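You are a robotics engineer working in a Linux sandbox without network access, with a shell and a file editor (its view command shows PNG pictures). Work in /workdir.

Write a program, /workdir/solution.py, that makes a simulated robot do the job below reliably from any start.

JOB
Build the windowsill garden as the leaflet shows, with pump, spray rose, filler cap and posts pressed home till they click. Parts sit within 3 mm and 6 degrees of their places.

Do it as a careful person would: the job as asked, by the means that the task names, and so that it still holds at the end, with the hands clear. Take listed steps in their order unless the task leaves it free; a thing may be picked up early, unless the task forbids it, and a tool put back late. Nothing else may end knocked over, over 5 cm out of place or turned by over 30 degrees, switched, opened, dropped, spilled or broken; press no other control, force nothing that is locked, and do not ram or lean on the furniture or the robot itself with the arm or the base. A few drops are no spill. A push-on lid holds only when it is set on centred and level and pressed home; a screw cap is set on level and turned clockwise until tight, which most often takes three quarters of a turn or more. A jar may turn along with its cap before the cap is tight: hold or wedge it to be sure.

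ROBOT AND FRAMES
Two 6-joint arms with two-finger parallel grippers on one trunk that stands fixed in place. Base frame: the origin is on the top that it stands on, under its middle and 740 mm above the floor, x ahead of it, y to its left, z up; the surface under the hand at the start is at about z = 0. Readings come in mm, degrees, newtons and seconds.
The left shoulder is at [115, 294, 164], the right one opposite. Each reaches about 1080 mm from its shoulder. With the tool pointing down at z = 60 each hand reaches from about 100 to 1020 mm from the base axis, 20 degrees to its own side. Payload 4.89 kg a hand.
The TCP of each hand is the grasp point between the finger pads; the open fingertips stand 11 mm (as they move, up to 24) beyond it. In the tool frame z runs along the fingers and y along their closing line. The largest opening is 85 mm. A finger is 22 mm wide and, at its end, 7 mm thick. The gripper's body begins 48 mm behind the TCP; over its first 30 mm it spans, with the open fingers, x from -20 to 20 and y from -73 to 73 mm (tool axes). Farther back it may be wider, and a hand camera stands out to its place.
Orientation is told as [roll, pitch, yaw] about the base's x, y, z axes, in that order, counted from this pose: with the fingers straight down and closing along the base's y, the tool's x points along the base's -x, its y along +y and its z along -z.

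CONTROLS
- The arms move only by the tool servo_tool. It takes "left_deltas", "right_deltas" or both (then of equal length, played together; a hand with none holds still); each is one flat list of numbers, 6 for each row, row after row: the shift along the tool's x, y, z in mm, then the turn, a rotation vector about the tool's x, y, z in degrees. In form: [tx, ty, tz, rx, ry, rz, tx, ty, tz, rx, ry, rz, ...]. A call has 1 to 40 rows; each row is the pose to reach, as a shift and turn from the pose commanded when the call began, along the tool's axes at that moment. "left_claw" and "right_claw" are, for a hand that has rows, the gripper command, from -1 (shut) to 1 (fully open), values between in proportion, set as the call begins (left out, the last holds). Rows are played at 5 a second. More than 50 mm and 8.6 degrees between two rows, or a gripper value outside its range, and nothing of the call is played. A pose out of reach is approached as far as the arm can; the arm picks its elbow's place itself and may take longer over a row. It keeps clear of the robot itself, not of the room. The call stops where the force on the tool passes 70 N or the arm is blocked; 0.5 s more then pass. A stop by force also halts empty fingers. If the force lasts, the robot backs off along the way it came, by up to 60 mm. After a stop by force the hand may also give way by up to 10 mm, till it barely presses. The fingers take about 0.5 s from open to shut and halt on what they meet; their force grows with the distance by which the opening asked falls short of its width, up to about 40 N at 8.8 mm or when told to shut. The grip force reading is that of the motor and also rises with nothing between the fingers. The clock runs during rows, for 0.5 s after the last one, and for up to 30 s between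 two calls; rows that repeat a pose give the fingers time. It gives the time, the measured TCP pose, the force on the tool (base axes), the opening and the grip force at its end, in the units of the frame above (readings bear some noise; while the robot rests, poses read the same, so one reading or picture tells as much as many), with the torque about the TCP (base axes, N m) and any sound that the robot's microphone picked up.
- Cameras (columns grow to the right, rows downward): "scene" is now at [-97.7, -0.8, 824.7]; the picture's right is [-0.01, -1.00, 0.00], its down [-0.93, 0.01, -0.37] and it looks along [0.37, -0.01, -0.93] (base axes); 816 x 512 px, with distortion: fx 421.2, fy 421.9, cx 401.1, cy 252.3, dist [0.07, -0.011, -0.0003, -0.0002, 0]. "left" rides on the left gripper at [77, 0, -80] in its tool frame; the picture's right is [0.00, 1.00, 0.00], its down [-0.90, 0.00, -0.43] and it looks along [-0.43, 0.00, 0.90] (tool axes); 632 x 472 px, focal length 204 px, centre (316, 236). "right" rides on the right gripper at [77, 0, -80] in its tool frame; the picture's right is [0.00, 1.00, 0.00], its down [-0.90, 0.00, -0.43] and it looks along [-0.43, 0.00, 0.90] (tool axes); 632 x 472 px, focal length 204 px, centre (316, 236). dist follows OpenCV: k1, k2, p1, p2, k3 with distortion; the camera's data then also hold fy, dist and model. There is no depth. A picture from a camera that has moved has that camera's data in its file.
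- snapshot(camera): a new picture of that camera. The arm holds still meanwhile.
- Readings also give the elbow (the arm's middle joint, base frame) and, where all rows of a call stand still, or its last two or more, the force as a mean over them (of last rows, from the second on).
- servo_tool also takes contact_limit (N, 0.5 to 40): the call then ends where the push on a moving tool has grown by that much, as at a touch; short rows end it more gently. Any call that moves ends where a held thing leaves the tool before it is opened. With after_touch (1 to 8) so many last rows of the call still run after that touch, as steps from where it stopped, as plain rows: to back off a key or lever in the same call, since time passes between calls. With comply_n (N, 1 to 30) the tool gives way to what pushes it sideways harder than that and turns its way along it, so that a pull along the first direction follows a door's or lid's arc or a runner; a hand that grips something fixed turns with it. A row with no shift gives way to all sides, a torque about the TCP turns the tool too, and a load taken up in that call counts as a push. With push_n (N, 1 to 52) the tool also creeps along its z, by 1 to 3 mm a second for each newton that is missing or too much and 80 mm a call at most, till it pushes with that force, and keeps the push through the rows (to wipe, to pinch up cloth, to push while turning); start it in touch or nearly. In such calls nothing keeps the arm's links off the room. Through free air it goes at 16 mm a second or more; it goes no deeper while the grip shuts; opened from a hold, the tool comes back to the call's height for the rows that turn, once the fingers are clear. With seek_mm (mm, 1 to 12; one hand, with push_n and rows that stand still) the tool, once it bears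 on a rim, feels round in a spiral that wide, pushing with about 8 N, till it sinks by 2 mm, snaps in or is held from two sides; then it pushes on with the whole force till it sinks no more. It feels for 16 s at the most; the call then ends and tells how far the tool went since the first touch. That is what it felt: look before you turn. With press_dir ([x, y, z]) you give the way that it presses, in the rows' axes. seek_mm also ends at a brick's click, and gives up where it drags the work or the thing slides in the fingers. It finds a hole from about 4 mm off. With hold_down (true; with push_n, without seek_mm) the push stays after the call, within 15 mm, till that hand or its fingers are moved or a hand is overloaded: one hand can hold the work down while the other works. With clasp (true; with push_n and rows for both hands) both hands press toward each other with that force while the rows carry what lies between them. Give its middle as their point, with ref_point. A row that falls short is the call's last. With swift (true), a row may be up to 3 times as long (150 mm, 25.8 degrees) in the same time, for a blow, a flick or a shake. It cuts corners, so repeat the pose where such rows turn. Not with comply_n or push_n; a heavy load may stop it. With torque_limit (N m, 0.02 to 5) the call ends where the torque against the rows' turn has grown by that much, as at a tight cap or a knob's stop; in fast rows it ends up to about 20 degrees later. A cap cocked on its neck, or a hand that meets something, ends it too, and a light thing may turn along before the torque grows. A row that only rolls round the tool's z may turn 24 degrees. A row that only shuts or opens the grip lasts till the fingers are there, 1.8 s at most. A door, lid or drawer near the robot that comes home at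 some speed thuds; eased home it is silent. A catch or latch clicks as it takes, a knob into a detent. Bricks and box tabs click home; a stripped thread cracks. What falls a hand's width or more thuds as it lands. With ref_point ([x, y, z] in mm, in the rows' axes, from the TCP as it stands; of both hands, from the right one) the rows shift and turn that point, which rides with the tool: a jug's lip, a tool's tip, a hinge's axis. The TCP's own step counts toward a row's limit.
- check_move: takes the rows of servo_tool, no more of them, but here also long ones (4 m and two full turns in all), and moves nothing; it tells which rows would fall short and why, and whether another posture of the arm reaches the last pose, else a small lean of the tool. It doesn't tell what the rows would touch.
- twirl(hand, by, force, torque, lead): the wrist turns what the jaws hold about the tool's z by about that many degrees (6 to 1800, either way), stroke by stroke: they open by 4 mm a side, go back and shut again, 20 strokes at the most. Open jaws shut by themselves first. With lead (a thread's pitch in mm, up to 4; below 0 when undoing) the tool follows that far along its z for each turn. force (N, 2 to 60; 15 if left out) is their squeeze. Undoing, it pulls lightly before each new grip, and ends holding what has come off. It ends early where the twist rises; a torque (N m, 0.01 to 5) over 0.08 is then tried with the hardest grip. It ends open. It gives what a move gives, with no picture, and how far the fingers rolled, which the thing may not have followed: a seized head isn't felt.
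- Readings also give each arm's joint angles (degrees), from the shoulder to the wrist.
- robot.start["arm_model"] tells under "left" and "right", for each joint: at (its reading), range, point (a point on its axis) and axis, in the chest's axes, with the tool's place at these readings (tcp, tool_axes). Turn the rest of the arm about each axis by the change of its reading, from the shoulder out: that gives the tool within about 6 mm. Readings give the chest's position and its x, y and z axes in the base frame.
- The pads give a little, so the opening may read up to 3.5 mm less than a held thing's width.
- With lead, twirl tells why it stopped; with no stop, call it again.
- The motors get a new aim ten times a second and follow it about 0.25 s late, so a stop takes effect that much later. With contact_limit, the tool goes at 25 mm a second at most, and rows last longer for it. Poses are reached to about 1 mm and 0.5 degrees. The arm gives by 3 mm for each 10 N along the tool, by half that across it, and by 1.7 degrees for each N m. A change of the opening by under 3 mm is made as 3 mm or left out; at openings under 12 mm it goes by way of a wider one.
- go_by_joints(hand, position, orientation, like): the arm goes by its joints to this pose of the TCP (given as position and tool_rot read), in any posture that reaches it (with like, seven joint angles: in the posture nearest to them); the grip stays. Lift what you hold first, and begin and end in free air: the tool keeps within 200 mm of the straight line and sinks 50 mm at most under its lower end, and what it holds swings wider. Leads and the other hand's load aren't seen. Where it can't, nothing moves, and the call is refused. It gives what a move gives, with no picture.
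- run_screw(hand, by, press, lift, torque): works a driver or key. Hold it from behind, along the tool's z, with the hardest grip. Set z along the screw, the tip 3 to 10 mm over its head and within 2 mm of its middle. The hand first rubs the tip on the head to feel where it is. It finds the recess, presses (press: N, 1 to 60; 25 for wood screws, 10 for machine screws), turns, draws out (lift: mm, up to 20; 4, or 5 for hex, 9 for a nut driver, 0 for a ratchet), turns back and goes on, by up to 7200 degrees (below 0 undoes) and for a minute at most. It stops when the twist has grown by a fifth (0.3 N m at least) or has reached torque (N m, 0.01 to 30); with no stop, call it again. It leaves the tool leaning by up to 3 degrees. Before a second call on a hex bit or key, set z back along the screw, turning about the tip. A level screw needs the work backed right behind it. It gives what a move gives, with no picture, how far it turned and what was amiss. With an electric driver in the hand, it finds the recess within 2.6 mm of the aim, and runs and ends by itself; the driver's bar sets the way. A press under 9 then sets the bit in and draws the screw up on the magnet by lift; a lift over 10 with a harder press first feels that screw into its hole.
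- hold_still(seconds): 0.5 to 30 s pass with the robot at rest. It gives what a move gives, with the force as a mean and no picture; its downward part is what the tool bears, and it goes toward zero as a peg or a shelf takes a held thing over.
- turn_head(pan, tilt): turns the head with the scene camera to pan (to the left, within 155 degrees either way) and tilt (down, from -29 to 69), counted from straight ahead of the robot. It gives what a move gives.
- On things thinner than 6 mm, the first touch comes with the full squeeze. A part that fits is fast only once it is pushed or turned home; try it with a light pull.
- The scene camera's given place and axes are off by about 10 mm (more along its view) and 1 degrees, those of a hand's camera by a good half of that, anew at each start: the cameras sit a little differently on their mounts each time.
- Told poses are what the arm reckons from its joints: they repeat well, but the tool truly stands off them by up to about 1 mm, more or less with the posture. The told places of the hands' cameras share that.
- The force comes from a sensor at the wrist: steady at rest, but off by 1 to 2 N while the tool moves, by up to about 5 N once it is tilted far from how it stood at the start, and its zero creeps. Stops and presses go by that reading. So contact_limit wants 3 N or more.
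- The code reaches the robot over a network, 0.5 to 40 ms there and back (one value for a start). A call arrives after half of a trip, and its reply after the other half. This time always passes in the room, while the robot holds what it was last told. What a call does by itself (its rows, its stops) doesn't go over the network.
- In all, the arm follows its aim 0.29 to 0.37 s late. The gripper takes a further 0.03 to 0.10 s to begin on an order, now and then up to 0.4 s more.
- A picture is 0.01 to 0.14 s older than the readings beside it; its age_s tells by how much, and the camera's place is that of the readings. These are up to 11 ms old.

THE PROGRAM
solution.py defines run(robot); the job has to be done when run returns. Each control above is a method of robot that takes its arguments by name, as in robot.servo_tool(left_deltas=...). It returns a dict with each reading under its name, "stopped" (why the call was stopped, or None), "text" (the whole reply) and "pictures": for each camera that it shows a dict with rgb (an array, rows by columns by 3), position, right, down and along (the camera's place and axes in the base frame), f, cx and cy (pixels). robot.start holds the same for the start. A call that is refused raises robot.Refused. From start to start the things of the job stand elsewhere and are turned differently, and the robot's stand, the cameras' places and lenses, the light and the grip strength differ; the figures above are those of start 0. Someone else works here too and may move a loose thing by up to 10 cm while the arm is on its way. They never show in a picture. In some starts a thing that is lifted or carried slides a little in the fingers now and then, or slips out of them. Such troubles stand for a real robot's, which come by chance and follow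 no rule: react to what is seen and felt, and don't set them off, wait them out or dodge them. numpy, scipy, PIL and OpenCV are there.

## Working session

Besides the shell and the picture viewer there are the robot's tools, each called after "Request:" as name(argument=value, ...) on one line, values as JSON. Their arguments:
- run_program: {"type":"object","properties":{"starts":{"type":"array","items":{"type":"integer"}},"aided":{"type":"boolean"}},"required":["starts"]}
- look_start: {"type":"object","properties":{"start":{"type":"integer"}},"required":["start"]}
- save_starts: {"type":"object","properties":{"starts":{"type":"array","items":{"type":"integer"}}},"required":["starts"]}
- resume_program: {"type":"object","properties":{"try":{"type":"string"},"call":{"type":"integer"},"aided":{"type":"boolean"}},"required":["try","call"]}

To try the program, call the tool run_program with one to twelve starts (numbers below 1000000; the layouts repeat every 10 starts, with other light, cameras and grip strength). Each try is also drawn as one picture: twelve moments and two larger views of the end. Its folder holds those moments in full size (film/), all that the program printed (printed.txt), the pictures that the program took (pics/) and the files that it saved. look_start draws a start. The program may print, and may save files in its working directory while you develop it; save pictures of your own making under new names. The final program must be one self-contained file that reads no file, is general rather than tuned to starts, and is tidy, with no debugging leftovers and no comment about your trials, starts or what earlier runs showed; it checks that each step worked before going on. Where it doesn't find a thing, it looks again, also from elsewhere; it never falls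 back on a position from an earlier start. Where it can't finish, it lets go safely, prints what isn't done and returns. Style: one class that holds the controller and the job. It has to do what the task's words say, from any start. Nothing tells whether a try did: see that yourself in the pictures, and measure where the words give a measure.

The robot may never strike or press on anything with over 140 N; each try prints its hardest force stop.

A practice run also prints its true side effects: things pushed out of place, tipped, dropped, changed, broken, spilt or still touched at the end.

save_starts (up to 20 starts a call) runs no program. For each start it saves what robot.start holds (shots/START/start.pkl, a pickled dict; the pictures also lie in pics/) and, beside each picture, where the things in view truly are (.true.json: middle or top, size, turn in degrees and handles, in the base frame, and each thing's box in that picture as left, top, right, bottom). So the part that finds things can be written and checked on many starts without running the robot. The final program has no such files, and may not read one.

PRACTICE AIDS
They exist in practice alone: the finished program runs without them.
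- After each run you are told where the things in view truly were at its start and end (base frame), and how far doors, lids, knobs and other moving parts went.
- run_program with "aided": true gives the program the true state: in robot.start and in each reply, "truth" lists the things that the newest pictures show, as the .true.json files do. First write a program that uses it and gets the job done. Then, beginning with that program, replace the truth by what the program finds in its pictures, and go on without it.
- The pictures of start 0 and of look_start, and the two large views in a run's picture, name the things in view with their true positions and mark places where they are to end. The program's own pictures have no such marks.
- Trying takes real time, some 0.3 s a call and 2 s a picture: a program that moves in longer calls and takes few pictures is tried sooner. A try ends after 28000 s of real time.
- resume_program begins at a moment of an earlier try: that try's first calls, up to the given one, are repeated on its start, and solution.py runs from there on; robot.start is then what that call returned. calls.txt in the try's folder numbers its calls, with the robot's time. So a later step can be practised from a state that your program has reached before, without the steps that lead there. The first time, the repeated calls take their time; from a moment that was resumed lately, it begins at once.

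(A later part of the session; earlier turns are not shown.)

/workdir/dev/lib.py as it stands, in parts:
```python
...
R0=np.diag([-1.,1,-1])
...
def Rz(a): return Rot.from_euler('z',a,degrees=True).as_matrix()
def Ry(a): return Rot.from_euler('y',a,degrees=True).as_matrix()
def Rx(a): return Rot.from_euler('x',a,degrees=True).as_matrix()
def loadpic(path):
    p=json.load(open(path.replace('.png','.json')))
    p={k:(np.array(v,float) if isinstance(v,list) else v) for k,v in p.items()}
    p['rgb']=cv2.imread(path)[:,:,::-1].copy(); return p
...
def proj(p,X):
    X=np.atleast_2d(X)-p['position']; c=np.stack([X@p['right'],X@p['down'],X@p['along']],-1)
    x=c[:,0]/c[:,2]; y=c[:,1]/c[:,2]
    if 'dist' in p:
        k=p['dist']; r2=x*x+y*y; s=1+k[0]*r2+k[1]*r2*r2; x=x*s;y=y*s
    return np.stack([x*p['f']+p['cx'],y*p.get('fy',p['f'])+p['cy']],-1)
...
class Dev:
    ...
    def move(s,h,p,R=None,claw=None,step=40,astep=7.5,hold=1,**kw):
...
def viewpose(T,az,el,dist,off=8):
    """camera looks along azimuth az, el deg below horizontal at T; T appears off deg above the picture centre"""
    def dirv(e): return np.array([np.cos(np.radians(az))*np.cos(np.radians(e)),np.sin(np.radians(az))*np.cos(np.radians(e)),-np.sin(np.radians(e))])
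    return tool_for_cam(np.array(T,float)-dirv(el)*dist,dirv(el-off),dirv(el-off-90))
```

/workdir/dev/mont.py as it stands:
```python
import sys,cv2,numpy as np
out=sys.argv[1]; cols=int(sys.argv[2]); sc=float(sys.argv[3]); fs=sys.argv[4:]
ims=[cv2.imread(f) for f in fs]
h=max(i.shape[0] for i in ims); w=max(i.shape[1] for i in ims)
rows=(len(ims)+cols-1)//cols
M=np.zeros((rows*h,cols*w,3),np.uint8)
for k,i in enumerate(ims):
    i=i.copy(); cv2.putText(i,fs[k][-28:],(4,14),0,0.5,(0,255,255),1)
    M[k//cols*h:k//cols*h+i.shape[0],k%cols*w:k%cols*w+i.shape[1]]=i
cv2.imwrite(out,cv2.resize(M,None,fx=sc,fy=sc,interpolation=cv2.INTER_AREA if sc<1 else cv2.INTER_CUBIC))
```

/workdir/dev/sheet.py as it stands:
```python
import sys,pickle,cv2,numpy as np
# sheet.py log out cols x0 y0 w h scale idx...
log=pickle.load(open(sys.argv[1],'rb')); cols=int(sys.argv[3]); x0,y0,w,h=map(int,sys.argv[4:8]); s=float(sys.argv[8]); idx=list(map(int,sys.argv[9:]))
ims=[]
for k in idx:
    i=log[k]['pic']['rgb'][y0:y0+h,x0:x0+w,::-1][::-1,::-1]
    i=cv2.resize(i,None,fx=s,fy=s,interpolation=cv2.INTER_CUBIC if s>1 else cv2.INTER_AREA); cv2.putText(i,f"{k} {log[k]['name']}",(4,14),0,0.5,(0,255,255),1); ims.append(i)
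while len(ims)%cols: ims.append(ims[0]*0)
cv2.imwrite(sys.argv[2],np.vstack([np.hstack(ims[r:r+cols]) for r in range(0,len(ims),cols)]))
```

View /workdir/dev/m1.png

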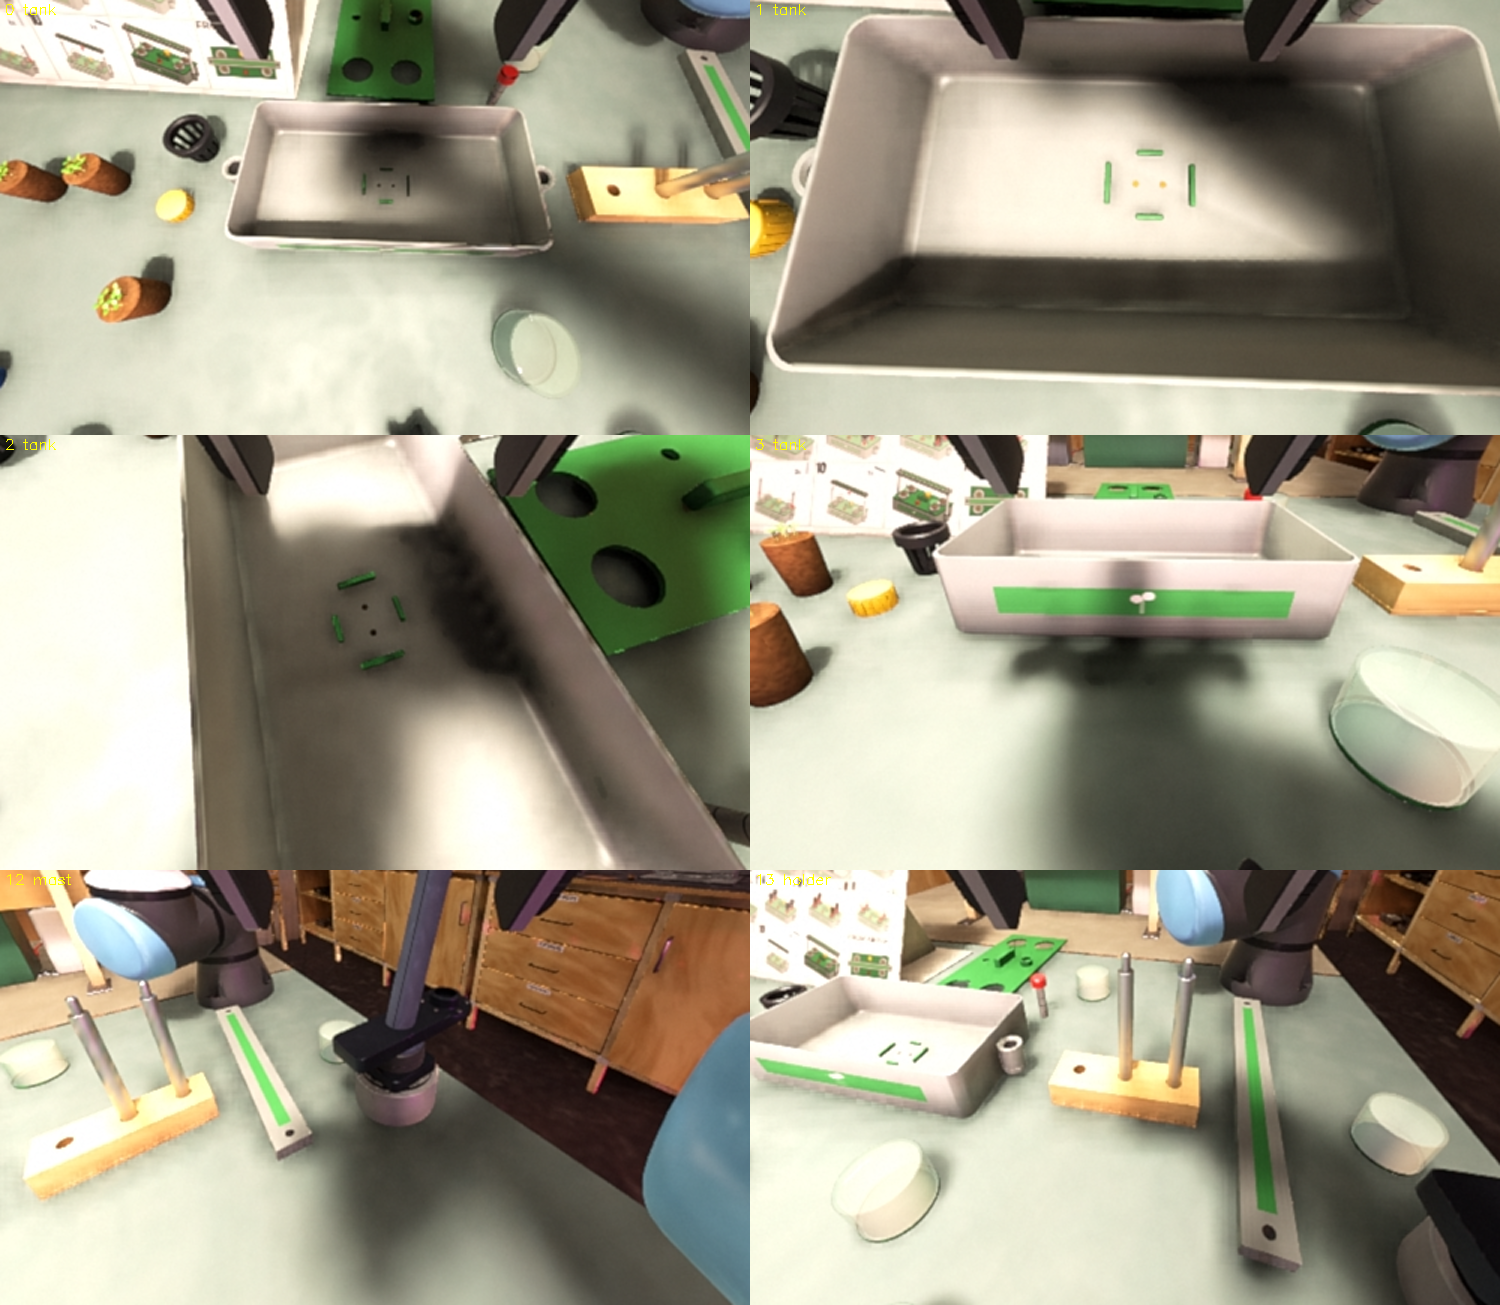

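```bash
cd /workdir
python3 dev/sheet.py runs/006_start3/log.pkl dev/m1.png 4 226 120 180 170 2.1 4 5 6 7 8 9 10 11 14 15 16 17 19 22 24 25
```

```text
(no output)
```

View /workdir/dev/m1.png

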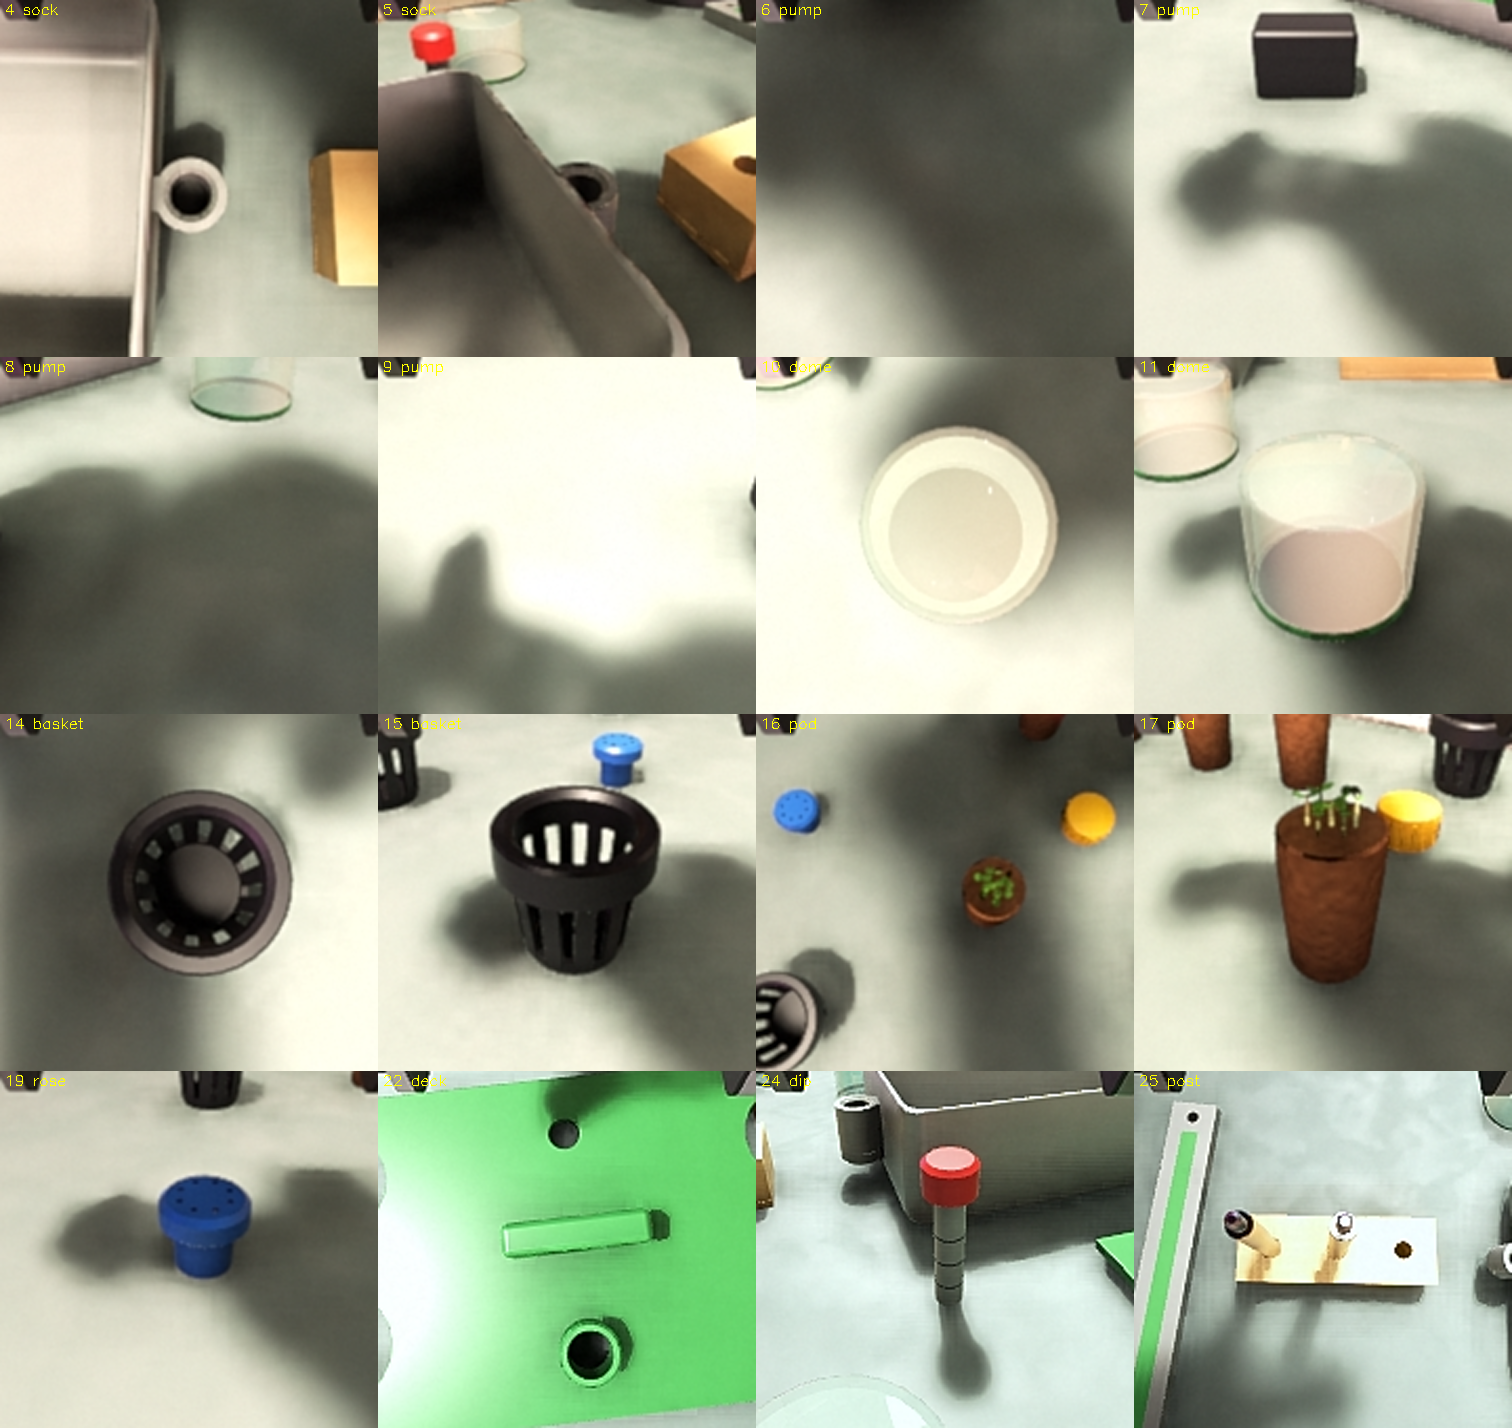

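```bash
cd /workdir; cat > dev/calB.py <<'E'
import sys; sys.path.insert(0,'/workdir/dev')
from lib import *
from scipy.optimize import least_squares
def campose(pic,x):
    C=np.stack([pic['right'],pic['down'],pic['along']],1); C=Rot.from_matrix(C).as_matrix()
    return pic['position']+C@x[:3], C@Rot.from_rotvec(x[3:6],degrees=True).as_matrix()
def feats(pic):
    g=cv2.cvtColor(pic['rgb'],cv2.COLOR_RGB2GRAY); m=np.full(g.shape,255,np.uint8); m[255:,:]=0; m[255:330,:120]=255; m[255:330,520:]=255; m[255:350,275:360]=255
    k,d=cv2.SIFT_create(contrastThreshold=0.02,enable_precise_upscale=True).detectAndCompute(g,m)
    uv=np.array([a.pt for a in k]); d=np.sqrt(d/d.sum(1,keepdims=True))
    return np.c_[(uv-[pic['cx']-OFF,pic['cy']-OFF])/pic['f'],np.ones(len(uv))],d
OFF=0.5
def calib(pics,verbose=True):
    F=[feats(p) for p in pics]; M=[]
    for i in range(len(pics)):
        for j in range(i):
            if np.linalg.norm(pics[i]['position']-pics[j]['position'])<40: continue
            S=F[i][1]@F[j][1].T; b=S.argmax(1); s=np.sort(S,1)[:,-2:]; dd=np.sqrt(np.maximum(2-2*s,0))
            ok=(dd[:,1]<0.8*dd[:,0])&(S.argmax(0)[b]==np.arange(len(b)))
            for a in np.nonzero(ok)[0]: M.append((i,j,*F[i][0][a],*F[j][0][b[a]]))
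    M=np.array(M); I=M[:,0].astype(int); J=M[:,1].astype(int)
    def res(x):
        P=[campose(p,x) for p in pics]; o=np.array([a for a,b in P]); C=np.array([b for a,b in P])
        a=np.einsum('nij,nj->ni',C[I],M[:,2:5]); b=np.einsum('nij,nj->ni',C[J],M[:,5:8]); t=o[I]-o[J]
        la=np.cross(t,b); lb=np.cross(a,t); e=(a*la).sum(1)
        la=np.einsum('nji,nj->ni',C[I],la)[:,:2]; lb=np.einsum('nji,nj->ni',C[J],lb)[:,:2]
        return e/np.sqrt((la**2).sum(1)+(lb**2).sum(1))*204.3
    x=np.zeros(6)
    for s in (6,3,1.5,0.7,0.5):
        ok=np.abs(res(x))<s*4
        r=least_squares(lambda x:res(x)[ok],x,loss='cauchy',f_scale=s); x=r.x
    if verbose: print(len(M),ok.sum(),x.round(2),np.median(np.abs(r.fun)).round(2),(np.sqrt(np.diag(np.linalg.inv(r.jac.T@r.jac)))*0.5).round(2))
    return x
if __name__=='__main__':
    log=pickle.load(open(sys.argv[1],'rb'))
    L=[l['pic'] for l in log if l['hand']=='left']; R=[l['pic'] for l in log if l['hand']=='right']
    for OFF in (0,0.5):
        calib(L); calib(L[::2]); calib(L[1::2]); calib(R)
E
time python3 dev/calB.py runs/006_start3/log.pkl
```

```text
2472 267 [ 3.92 -0.34 -1.48 -0.08  0.35 -0.34] 0.36 [0.2  0.23 0.31 0.05 0.05 0.03]
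599 52 [-1.51  4.31 -2.87 -0.26  0.97 -0.25] 0.25 [0.39 0.45 0.79 0.16 0.08 0.04]
575 101 [ 3.53  1.54 -3.69 -0.26  0.57 -0.49] 0.3 [0.35 0.47 0.43 0.1  0.1  0.07]
84 30 [ -2.23 -12.84 -10.38  -2.5    1.16  -1.83] 0.56 [1.5  2.79 2.35 0.22 0.16 0.24]
2472 266 [ 2.51 -1.3  -1.08 -0.03  0.46 -0.37] 0.32 [0.26 0.25 0.34 0.04 0.05 0.03]
599 52 [-1.58  4.27 -2.78 -0.19  0.86 -0.26] 0.29 [0.43 0.45 0.84 0.19 0.08 0.05]
575 102 [ 3.39  1.41 -3.79 -0.16  0.5  -0.48] 0.3 [0.34 0.46 0.42 0.09 0.09 0.07]
84 29 [ -2.08 -14.17  -9.44  -2.54   1.13  -1.96] 0.61 [1.52 2.88 2.35 0.25 0.15 0.25]
real	0m7.641s
user	0m10.107s
sys	0m0.538s
```

```bash
cd /workdir; cat > solution.py <<'E'
import sys; sys.path.insert(0,'/workdir/dev')
from lib import *
import pickle
def run(robot):
    d=Dev(robot); log=[]
    def snap(name,h):
        pic=d.snap(h); log.append(dict(name=name,hand=h,pic=pic,pos=d.last[h+'_position'],rot=d.last[h+'_tool_rot'],q=d.last[h+'_joint angles']))
        print(len(log)-1,name,d.last[h+'_position'],d.last[h+'_tool_rot'],d.last[h+'_joint angles'])
    def view(name,h,T,az,el,dist,off=8):
        p,R=viewpose(T,az,el,dist,off)
        d.move(h,p,R,hold=2); snap(name,h)
    d.move('right',[529,-333,420]); d.move('right',[520,-250,420])
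    d.move('left',[639,102,420])
    L='left'
    view('hand',L,[520,-250,480],-90,5,330)
    d.move('right',[520,-250,420],claw=-1,hold=4); snap('shut',L)
    d.move('right',[520,-250,420],Rz(90)@R0,claw=1,hold=4); snap('open90',L)
    d.move('right',[520,-250,420],Rz(90)@R0,claw=0,hold=4); snap('half90',L)
    d.move('right',[520,-250,420],R0,claw=1)
    view('mast',L,[0,0,350],-90,15,450)
    view('mast',L,[0,0,60],-90,35,300)
    d.move(L,[200,250,350])
    view('mast',L,[0,0,60],-160,45,300)
    view('mast',L,[0,0,350],-160,15,450)
    pickle.dump(log,open('log.pkl','wb'))
E
```

```text
(no output)
```

Request:
run_program(starts=[3], aided=true)

```text
start 3: the program ran to its end; ended at 29 s after 21 calls; force stops 0; side effects: none; picture: runs/007_start3/film.png
truly, at the start (base frame, mm): planting deck middle [540.0, -395.0, 16.0], turned 87.0 degrees; slotted basket middle [774.0, 102.0, 23.0], turned 49.0 degrees; cress pod middle [842.0, -139.0, 32.0], turned -28.0 degrees; growing dome middle [341.0, 90.0, 22.0], turned -111.0 degrees; slotted basket middle [1011.0, -18.0, 23.0], turned 178.0 degrees; cress pod middle [911.0, -131.0, 32.0], turned 60.0 degrees; growing dome middle [416.0, 6.0, 22.0], turned -100.0 degrees; slotted basket middle [756.0, -182.0, 23.0], turned -164.0 degrees; cress pod middle [1002.0, -132.0, 32.0], turned 124.0 degrees; growing dome middle [348.0, -333.0, 22.0], turned -149.0 degrees; slotted basket middle [903.0, 162.0, 23.0], turned 108.0 degrees; cress pod middle [760.0, -28.0, 32.0], turned -153.0 degrees; growing dome middle [7.0, -117.0, 22.0], turned 18.0 degrees; dipstick middle [403.0, -254.0, 35.0], turned 91.0 degrees; lamp bar middle [119.0, -171.0, 8.0], turned -96.0 degrees; small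 pump middle [524.0, 79.0, 16.0], turned 45.0 degrees
truly, at the end (base frame, mm): planting deck middle [540.0, -395.0, 16.0], turned 87.0 degrees; slotted basket middle [774.0, 102.0, 23.0], turned 49.0 degrees; cress pod middle [842.0, -139.0, 32.0], turned -28.0 degrees; growing dome middle [341.0, 90.0, 22.0], turned -111.0 degrees; slotted basket middle [1011.0, -18.0, 23.0], turned 178.0 degrees; cress pod middle [911.0, -131.0, 32.0], turned 60.0 degrees; growing dome middle [416.0, 6.0, 22.0], turned -100.0 degrees; slotted basket middle [756.0, -182.0, 23.0], turned -164.0 degrees; cress pod middle [1002.0, -132.0, 32.0], turned 124.0 degrees; growing dome middle [348.0, -333.0, 22.0], turned -149.0 degrees; slotted basket middle [903.0, 162.0, 23.0], turned 108.0 degrees; cress pod middle [760.0, -28.0, 32.0], turned -153.0 degrees; growing dome middle [7.0, -117.0, 22.0], turned 18.0 degrees; dipstick middle [403.0, -254.0, 35.0], turned 91.0 degrees; lamp bar middle [119.0, -171.0, 8.0], turned -96.0 degrees; small pump middle [524.0, 79.0, 16.0], turned 45.0 degrees
0 hand [520.0, -24.7, 550.1] [0.5, -67.5, -90.6] [10.5, 1.2, 0.0, 86.7, 111.6, 24.7, -64.5]
1 shut [520.0, -24.7, 550.1] [0.5, -67.5, -90.5] [10.5, 1.2, 0.0, 86.7, 111.6, 24.7, -64.5]
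2 open90 [520.0, -24.7, 550.1] [0.5, -67.5, -90.5] [10.5, 1.2, 0.0, 86.7, 111.6, 24.7, -64.5]
3 half90 [520.0, -24.7, 550.1] [0.5, -67.5, -90.5] [10.5, 1.2, 0.0, 86.7, 111.6, 24.7, -64.5]
move left [ -0.  325.8 488.5] -> [193.4, 196.1, 511.4] [-0.4, -61.2, -89.9] None
4 mast [193.4, 196.1, 511.4] [-0.4, -61.2, -89.9] [-77.7, -48.3, 0.0, 95.0, -14.0, 79.5, -174.0]
move left [ -0.  135.9 215.6] -> [191.6, 195.1, 507.5] [-0.6, -61.1, -89.9] None
5 mast [191.6, 195.1, 507.5] [-0.6, -61.1, -89.9] [-81.4, -49.6, 0.0, 95.6, -14.9, 82.9, -175.8]
move left [100.4  36.5 236.8] -> [194.6, 241.1, 344.8] [1.4, -59.6, -94.9] None
6 mast [194.6, 241.1, 344.8] [1.4, -59.6, -94.9] [-75.0, -55.1, 0.0, 123.3, 9.0, 79.9, -174.8]
7 mast [307.0, 111.6, 488.4] [-0.3, -57.5, -159.5] [12.9, 6.0, 0.0, 67.5, 20.7, 62.6, -160.5]
```

```bash
cd /workdir; python3 - <<'E'
import sys; sys.path.insert(0,'dev')
from lib import *
log=pickle.load(open('runs/007_start3/log.pkl','rb'))
def grid(p,P0,a,b,ra,rb,s=1.0):
    # orthographic picture of the plane through P0
    U,V=np.meshgrid(np.arange(ra[0],ra[1],1/s),np.arange(rb[1],rb[0],-1/s))
    X=np.array(P0)+U[...,None]*a+V[...,None]*b
    uv=proj(p,X.reshape(-1,3)).reshape(*U.shape,2).astype(np.float32)
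    im=cv2.remap(p['rgb'][:,:,::-1],uv[...,0],uv[...,1],cv2.INTER_CUBIC); im=((im/255.)**0.6*255).astype(np.uint8)
    for u in range(ra[0],ra[1],50): cv2.line(im,(int((u-ra[0])*s),0),(int((u-ra[0])*s),im.shape[0]),(0,255,255),1); cv2.putText(im,str(u),(int((u-ra[0])*s)+2,12),0,0.4,(0,0,255),1)
    for v in range(rb[0],rb[1],50): cv2.line(im,(0,int((rb[1]-v)*s)),(im.shape[1],int((rb[1]-v)*s)),(0,255,255),1); cv2.putText(im,str(v),(2,int((rb[1]-v)*s)-2),0,0.4,(0,0,255),1)
    return im
ex=np.array([1.,0,0]); ez=np.array([0,0,1.])
A=np.hstack([grid(log[k]['pic'],[520,-250,420],ex,ez,(-150,100),(-50,300),1.6) for k in (0,2,3)])
l6=pickle.load(open('runs/006_start3/log.pkl','rb'))
B=np.hstack([grid(p,[0,0,0],ex,ez,(-200,200),(0,600),1.0) for p in (log[6]['pic'],log[4]['pic'],l6[12]['pic'])])
cv2.imwrite('dev/m1.png',np.vstack([A,B]))
E
```

```text
(no output)
```

View /workdir/dev/m1.png

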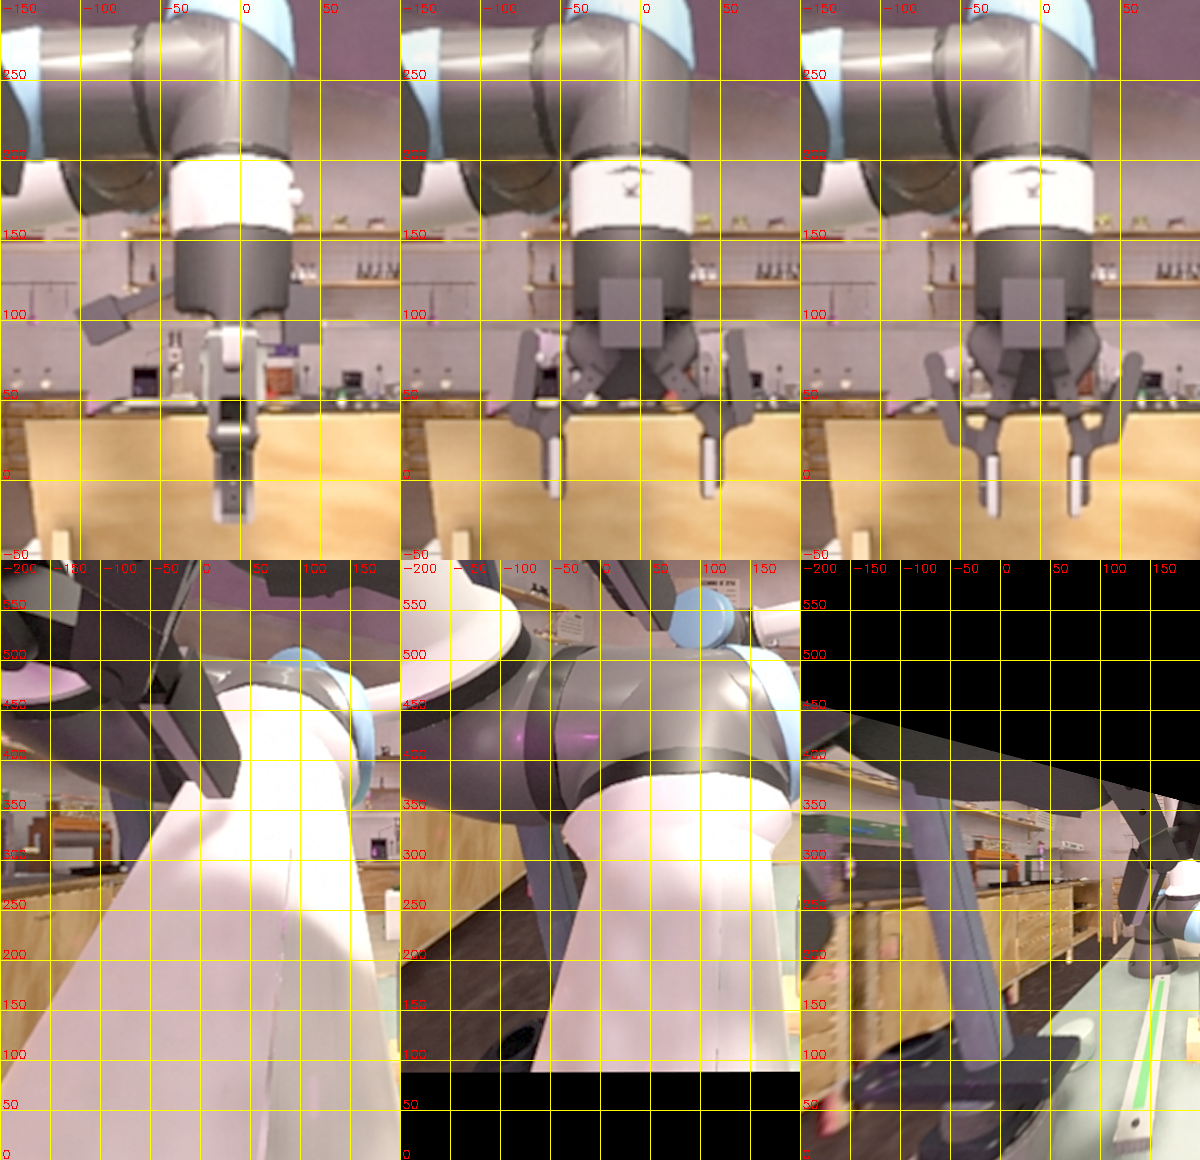

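```bash
cd /workdir; python3 - <<'E'
import sys; sys.path.insert(0,'dev')
from lib import *
log=pickle.load(open('runs/007_start3/log.pkl','rb')); l6=pickle.load(open('runs/006_start3/log.pkl','rb'))
def box(im,p,c,h,col,R=np.eye(3),s=1,off=(0,0)):
    P=np.array([[a,b,d] for a in(-1,1) for b in(-1,1) for d in(-1,1)])*h@R.T+c
    uv=(proj(p,P)-off)*s
    for i in range(8):
        for j in range(i):
            if bin(i^j).count('1')==1: cv2.line(im,tuple(uv[i].astype(int)),tuple(uv[j].astype(int)),col,1)
out=[]
for p,(x0,y0) in ((l6[12]['pic'],(170,130)),(log[7]['pic'],(170,60)),(loadpic('shots/2/pics/000_scene.png'),(260,250)),(loadpic('shots/8/pics/000_scene.png'),(250,250))):
    s=2.4; im=cv2.resize(p['rgb'][y0:y0+260,x0:x0+260,::-1],None,fx=s,fy=s,interpolation=cv2.INTER_CUBIC); im=((im/255.)**0.6*255).astype(np.uint8)
    box(im,p,[0,0,25],np.array([42,42,25]),(0,255,255),s=s,off=(x0,y0))
    box(im,p,[-5,0,85],np.array([75,25,12]),(0,255,0),s=s,off=(x0,y0))
    box(im,p,[-78,0,400],np.array([15,15,310]),(0,0,255),Ry(-12),s=s,off=(x0,y0))
    out.append(im if len(out)>1 else im[::-1,::-1])
cv2.imwrite('dev/m1.png',np.vstack([np.hstack(out[:2]),np.hstack(out[2:])]))
E
```

```text
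(no output)
```

View /workdir/dev/m1.png

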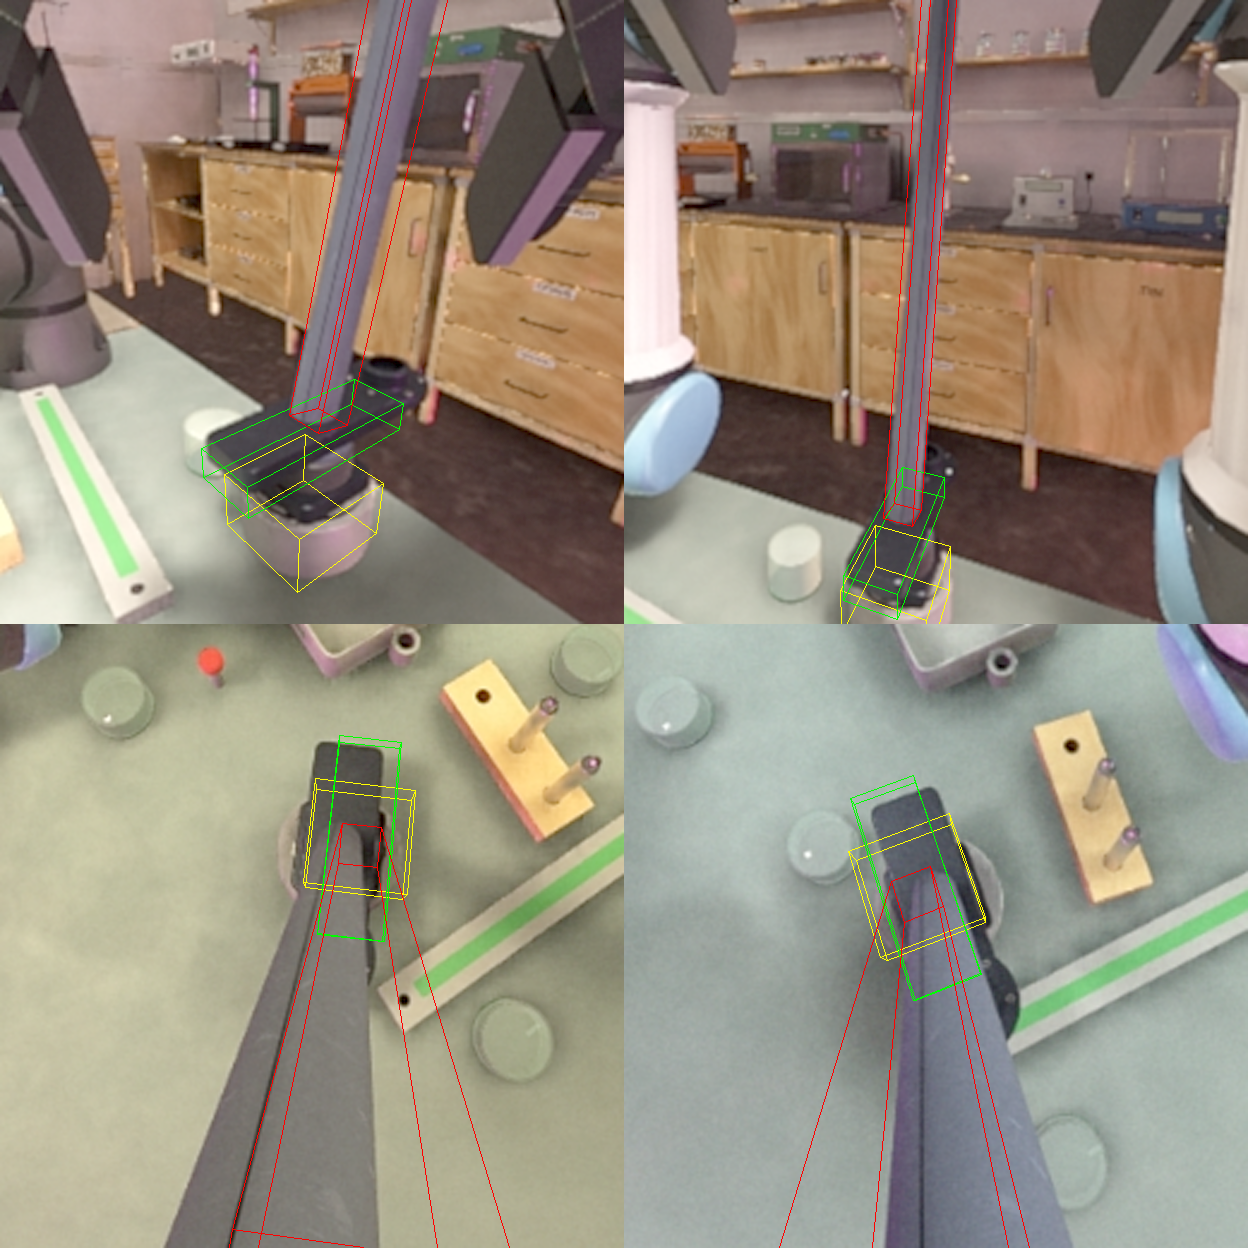

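```bash
cd /workdir
python3 - <<'E'
import sys; sys.path.insert(0,'dev')
from lib import *
out=[]
for s in (0,1,3,6,7,9):
    p=loadpic(f'shots/{s}/pics/000_scene.png')
    X,Y=np.meshgrid(np.arange(1400,-600,-4.),np.arange(1000,-1000,-4.),indexing='ij')
    uv=proj(p,np.stack([X,Y,0*X],-1).reshape(-1,3)).reshape(*X.shape,2).astype(np.float32)
    im=cv2.remap(p['rgb'][:,:,::-1],uv[...,0],uv[...,1],cv2.INTER_LINEAR)
    for v in range(-400,1400,200):
        cv2.putText(im,str(v),(0,(1400-v)//4+4),0,0.35,(0,255,255),1)
        for w in range(-800,1000,200): cv2.circle(im,((1000-w)//4,(1400-v)//4),1,(0,255,255),-1)
    for w in range(-800,1000,400): cv2.putText(im,str(w),((1000-w)//4-10,495),0,0.35,(0,255,255),1)
    cv2.putText(im,str(s),(20,20),0,0.7,(0,255,255),2); out.append(im)
cv2.imwrite('dev/m1.png',np.vstack([np.hstack(out[:3]),np.hstack(out[3:])]))
l6=pickle.load(open('runs/006_start3/log.pkl','rb')); l7=pickle.load(open('runs/007_start3/log.pkl','rb'))
cv2.imwrite('dev/m2.png',np.hstack([l6[20]['pic']['rgb'][::-1,::-1,::-1],l6[21]['pic']['rgb'][::-1,::-1,::-1]]))
print(l6[20]['pic']['position'],l6[21]['pic']['position'])
E
```

```text
[420.   87.6 558.8] [ 489.  -394.5  306. ]
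```

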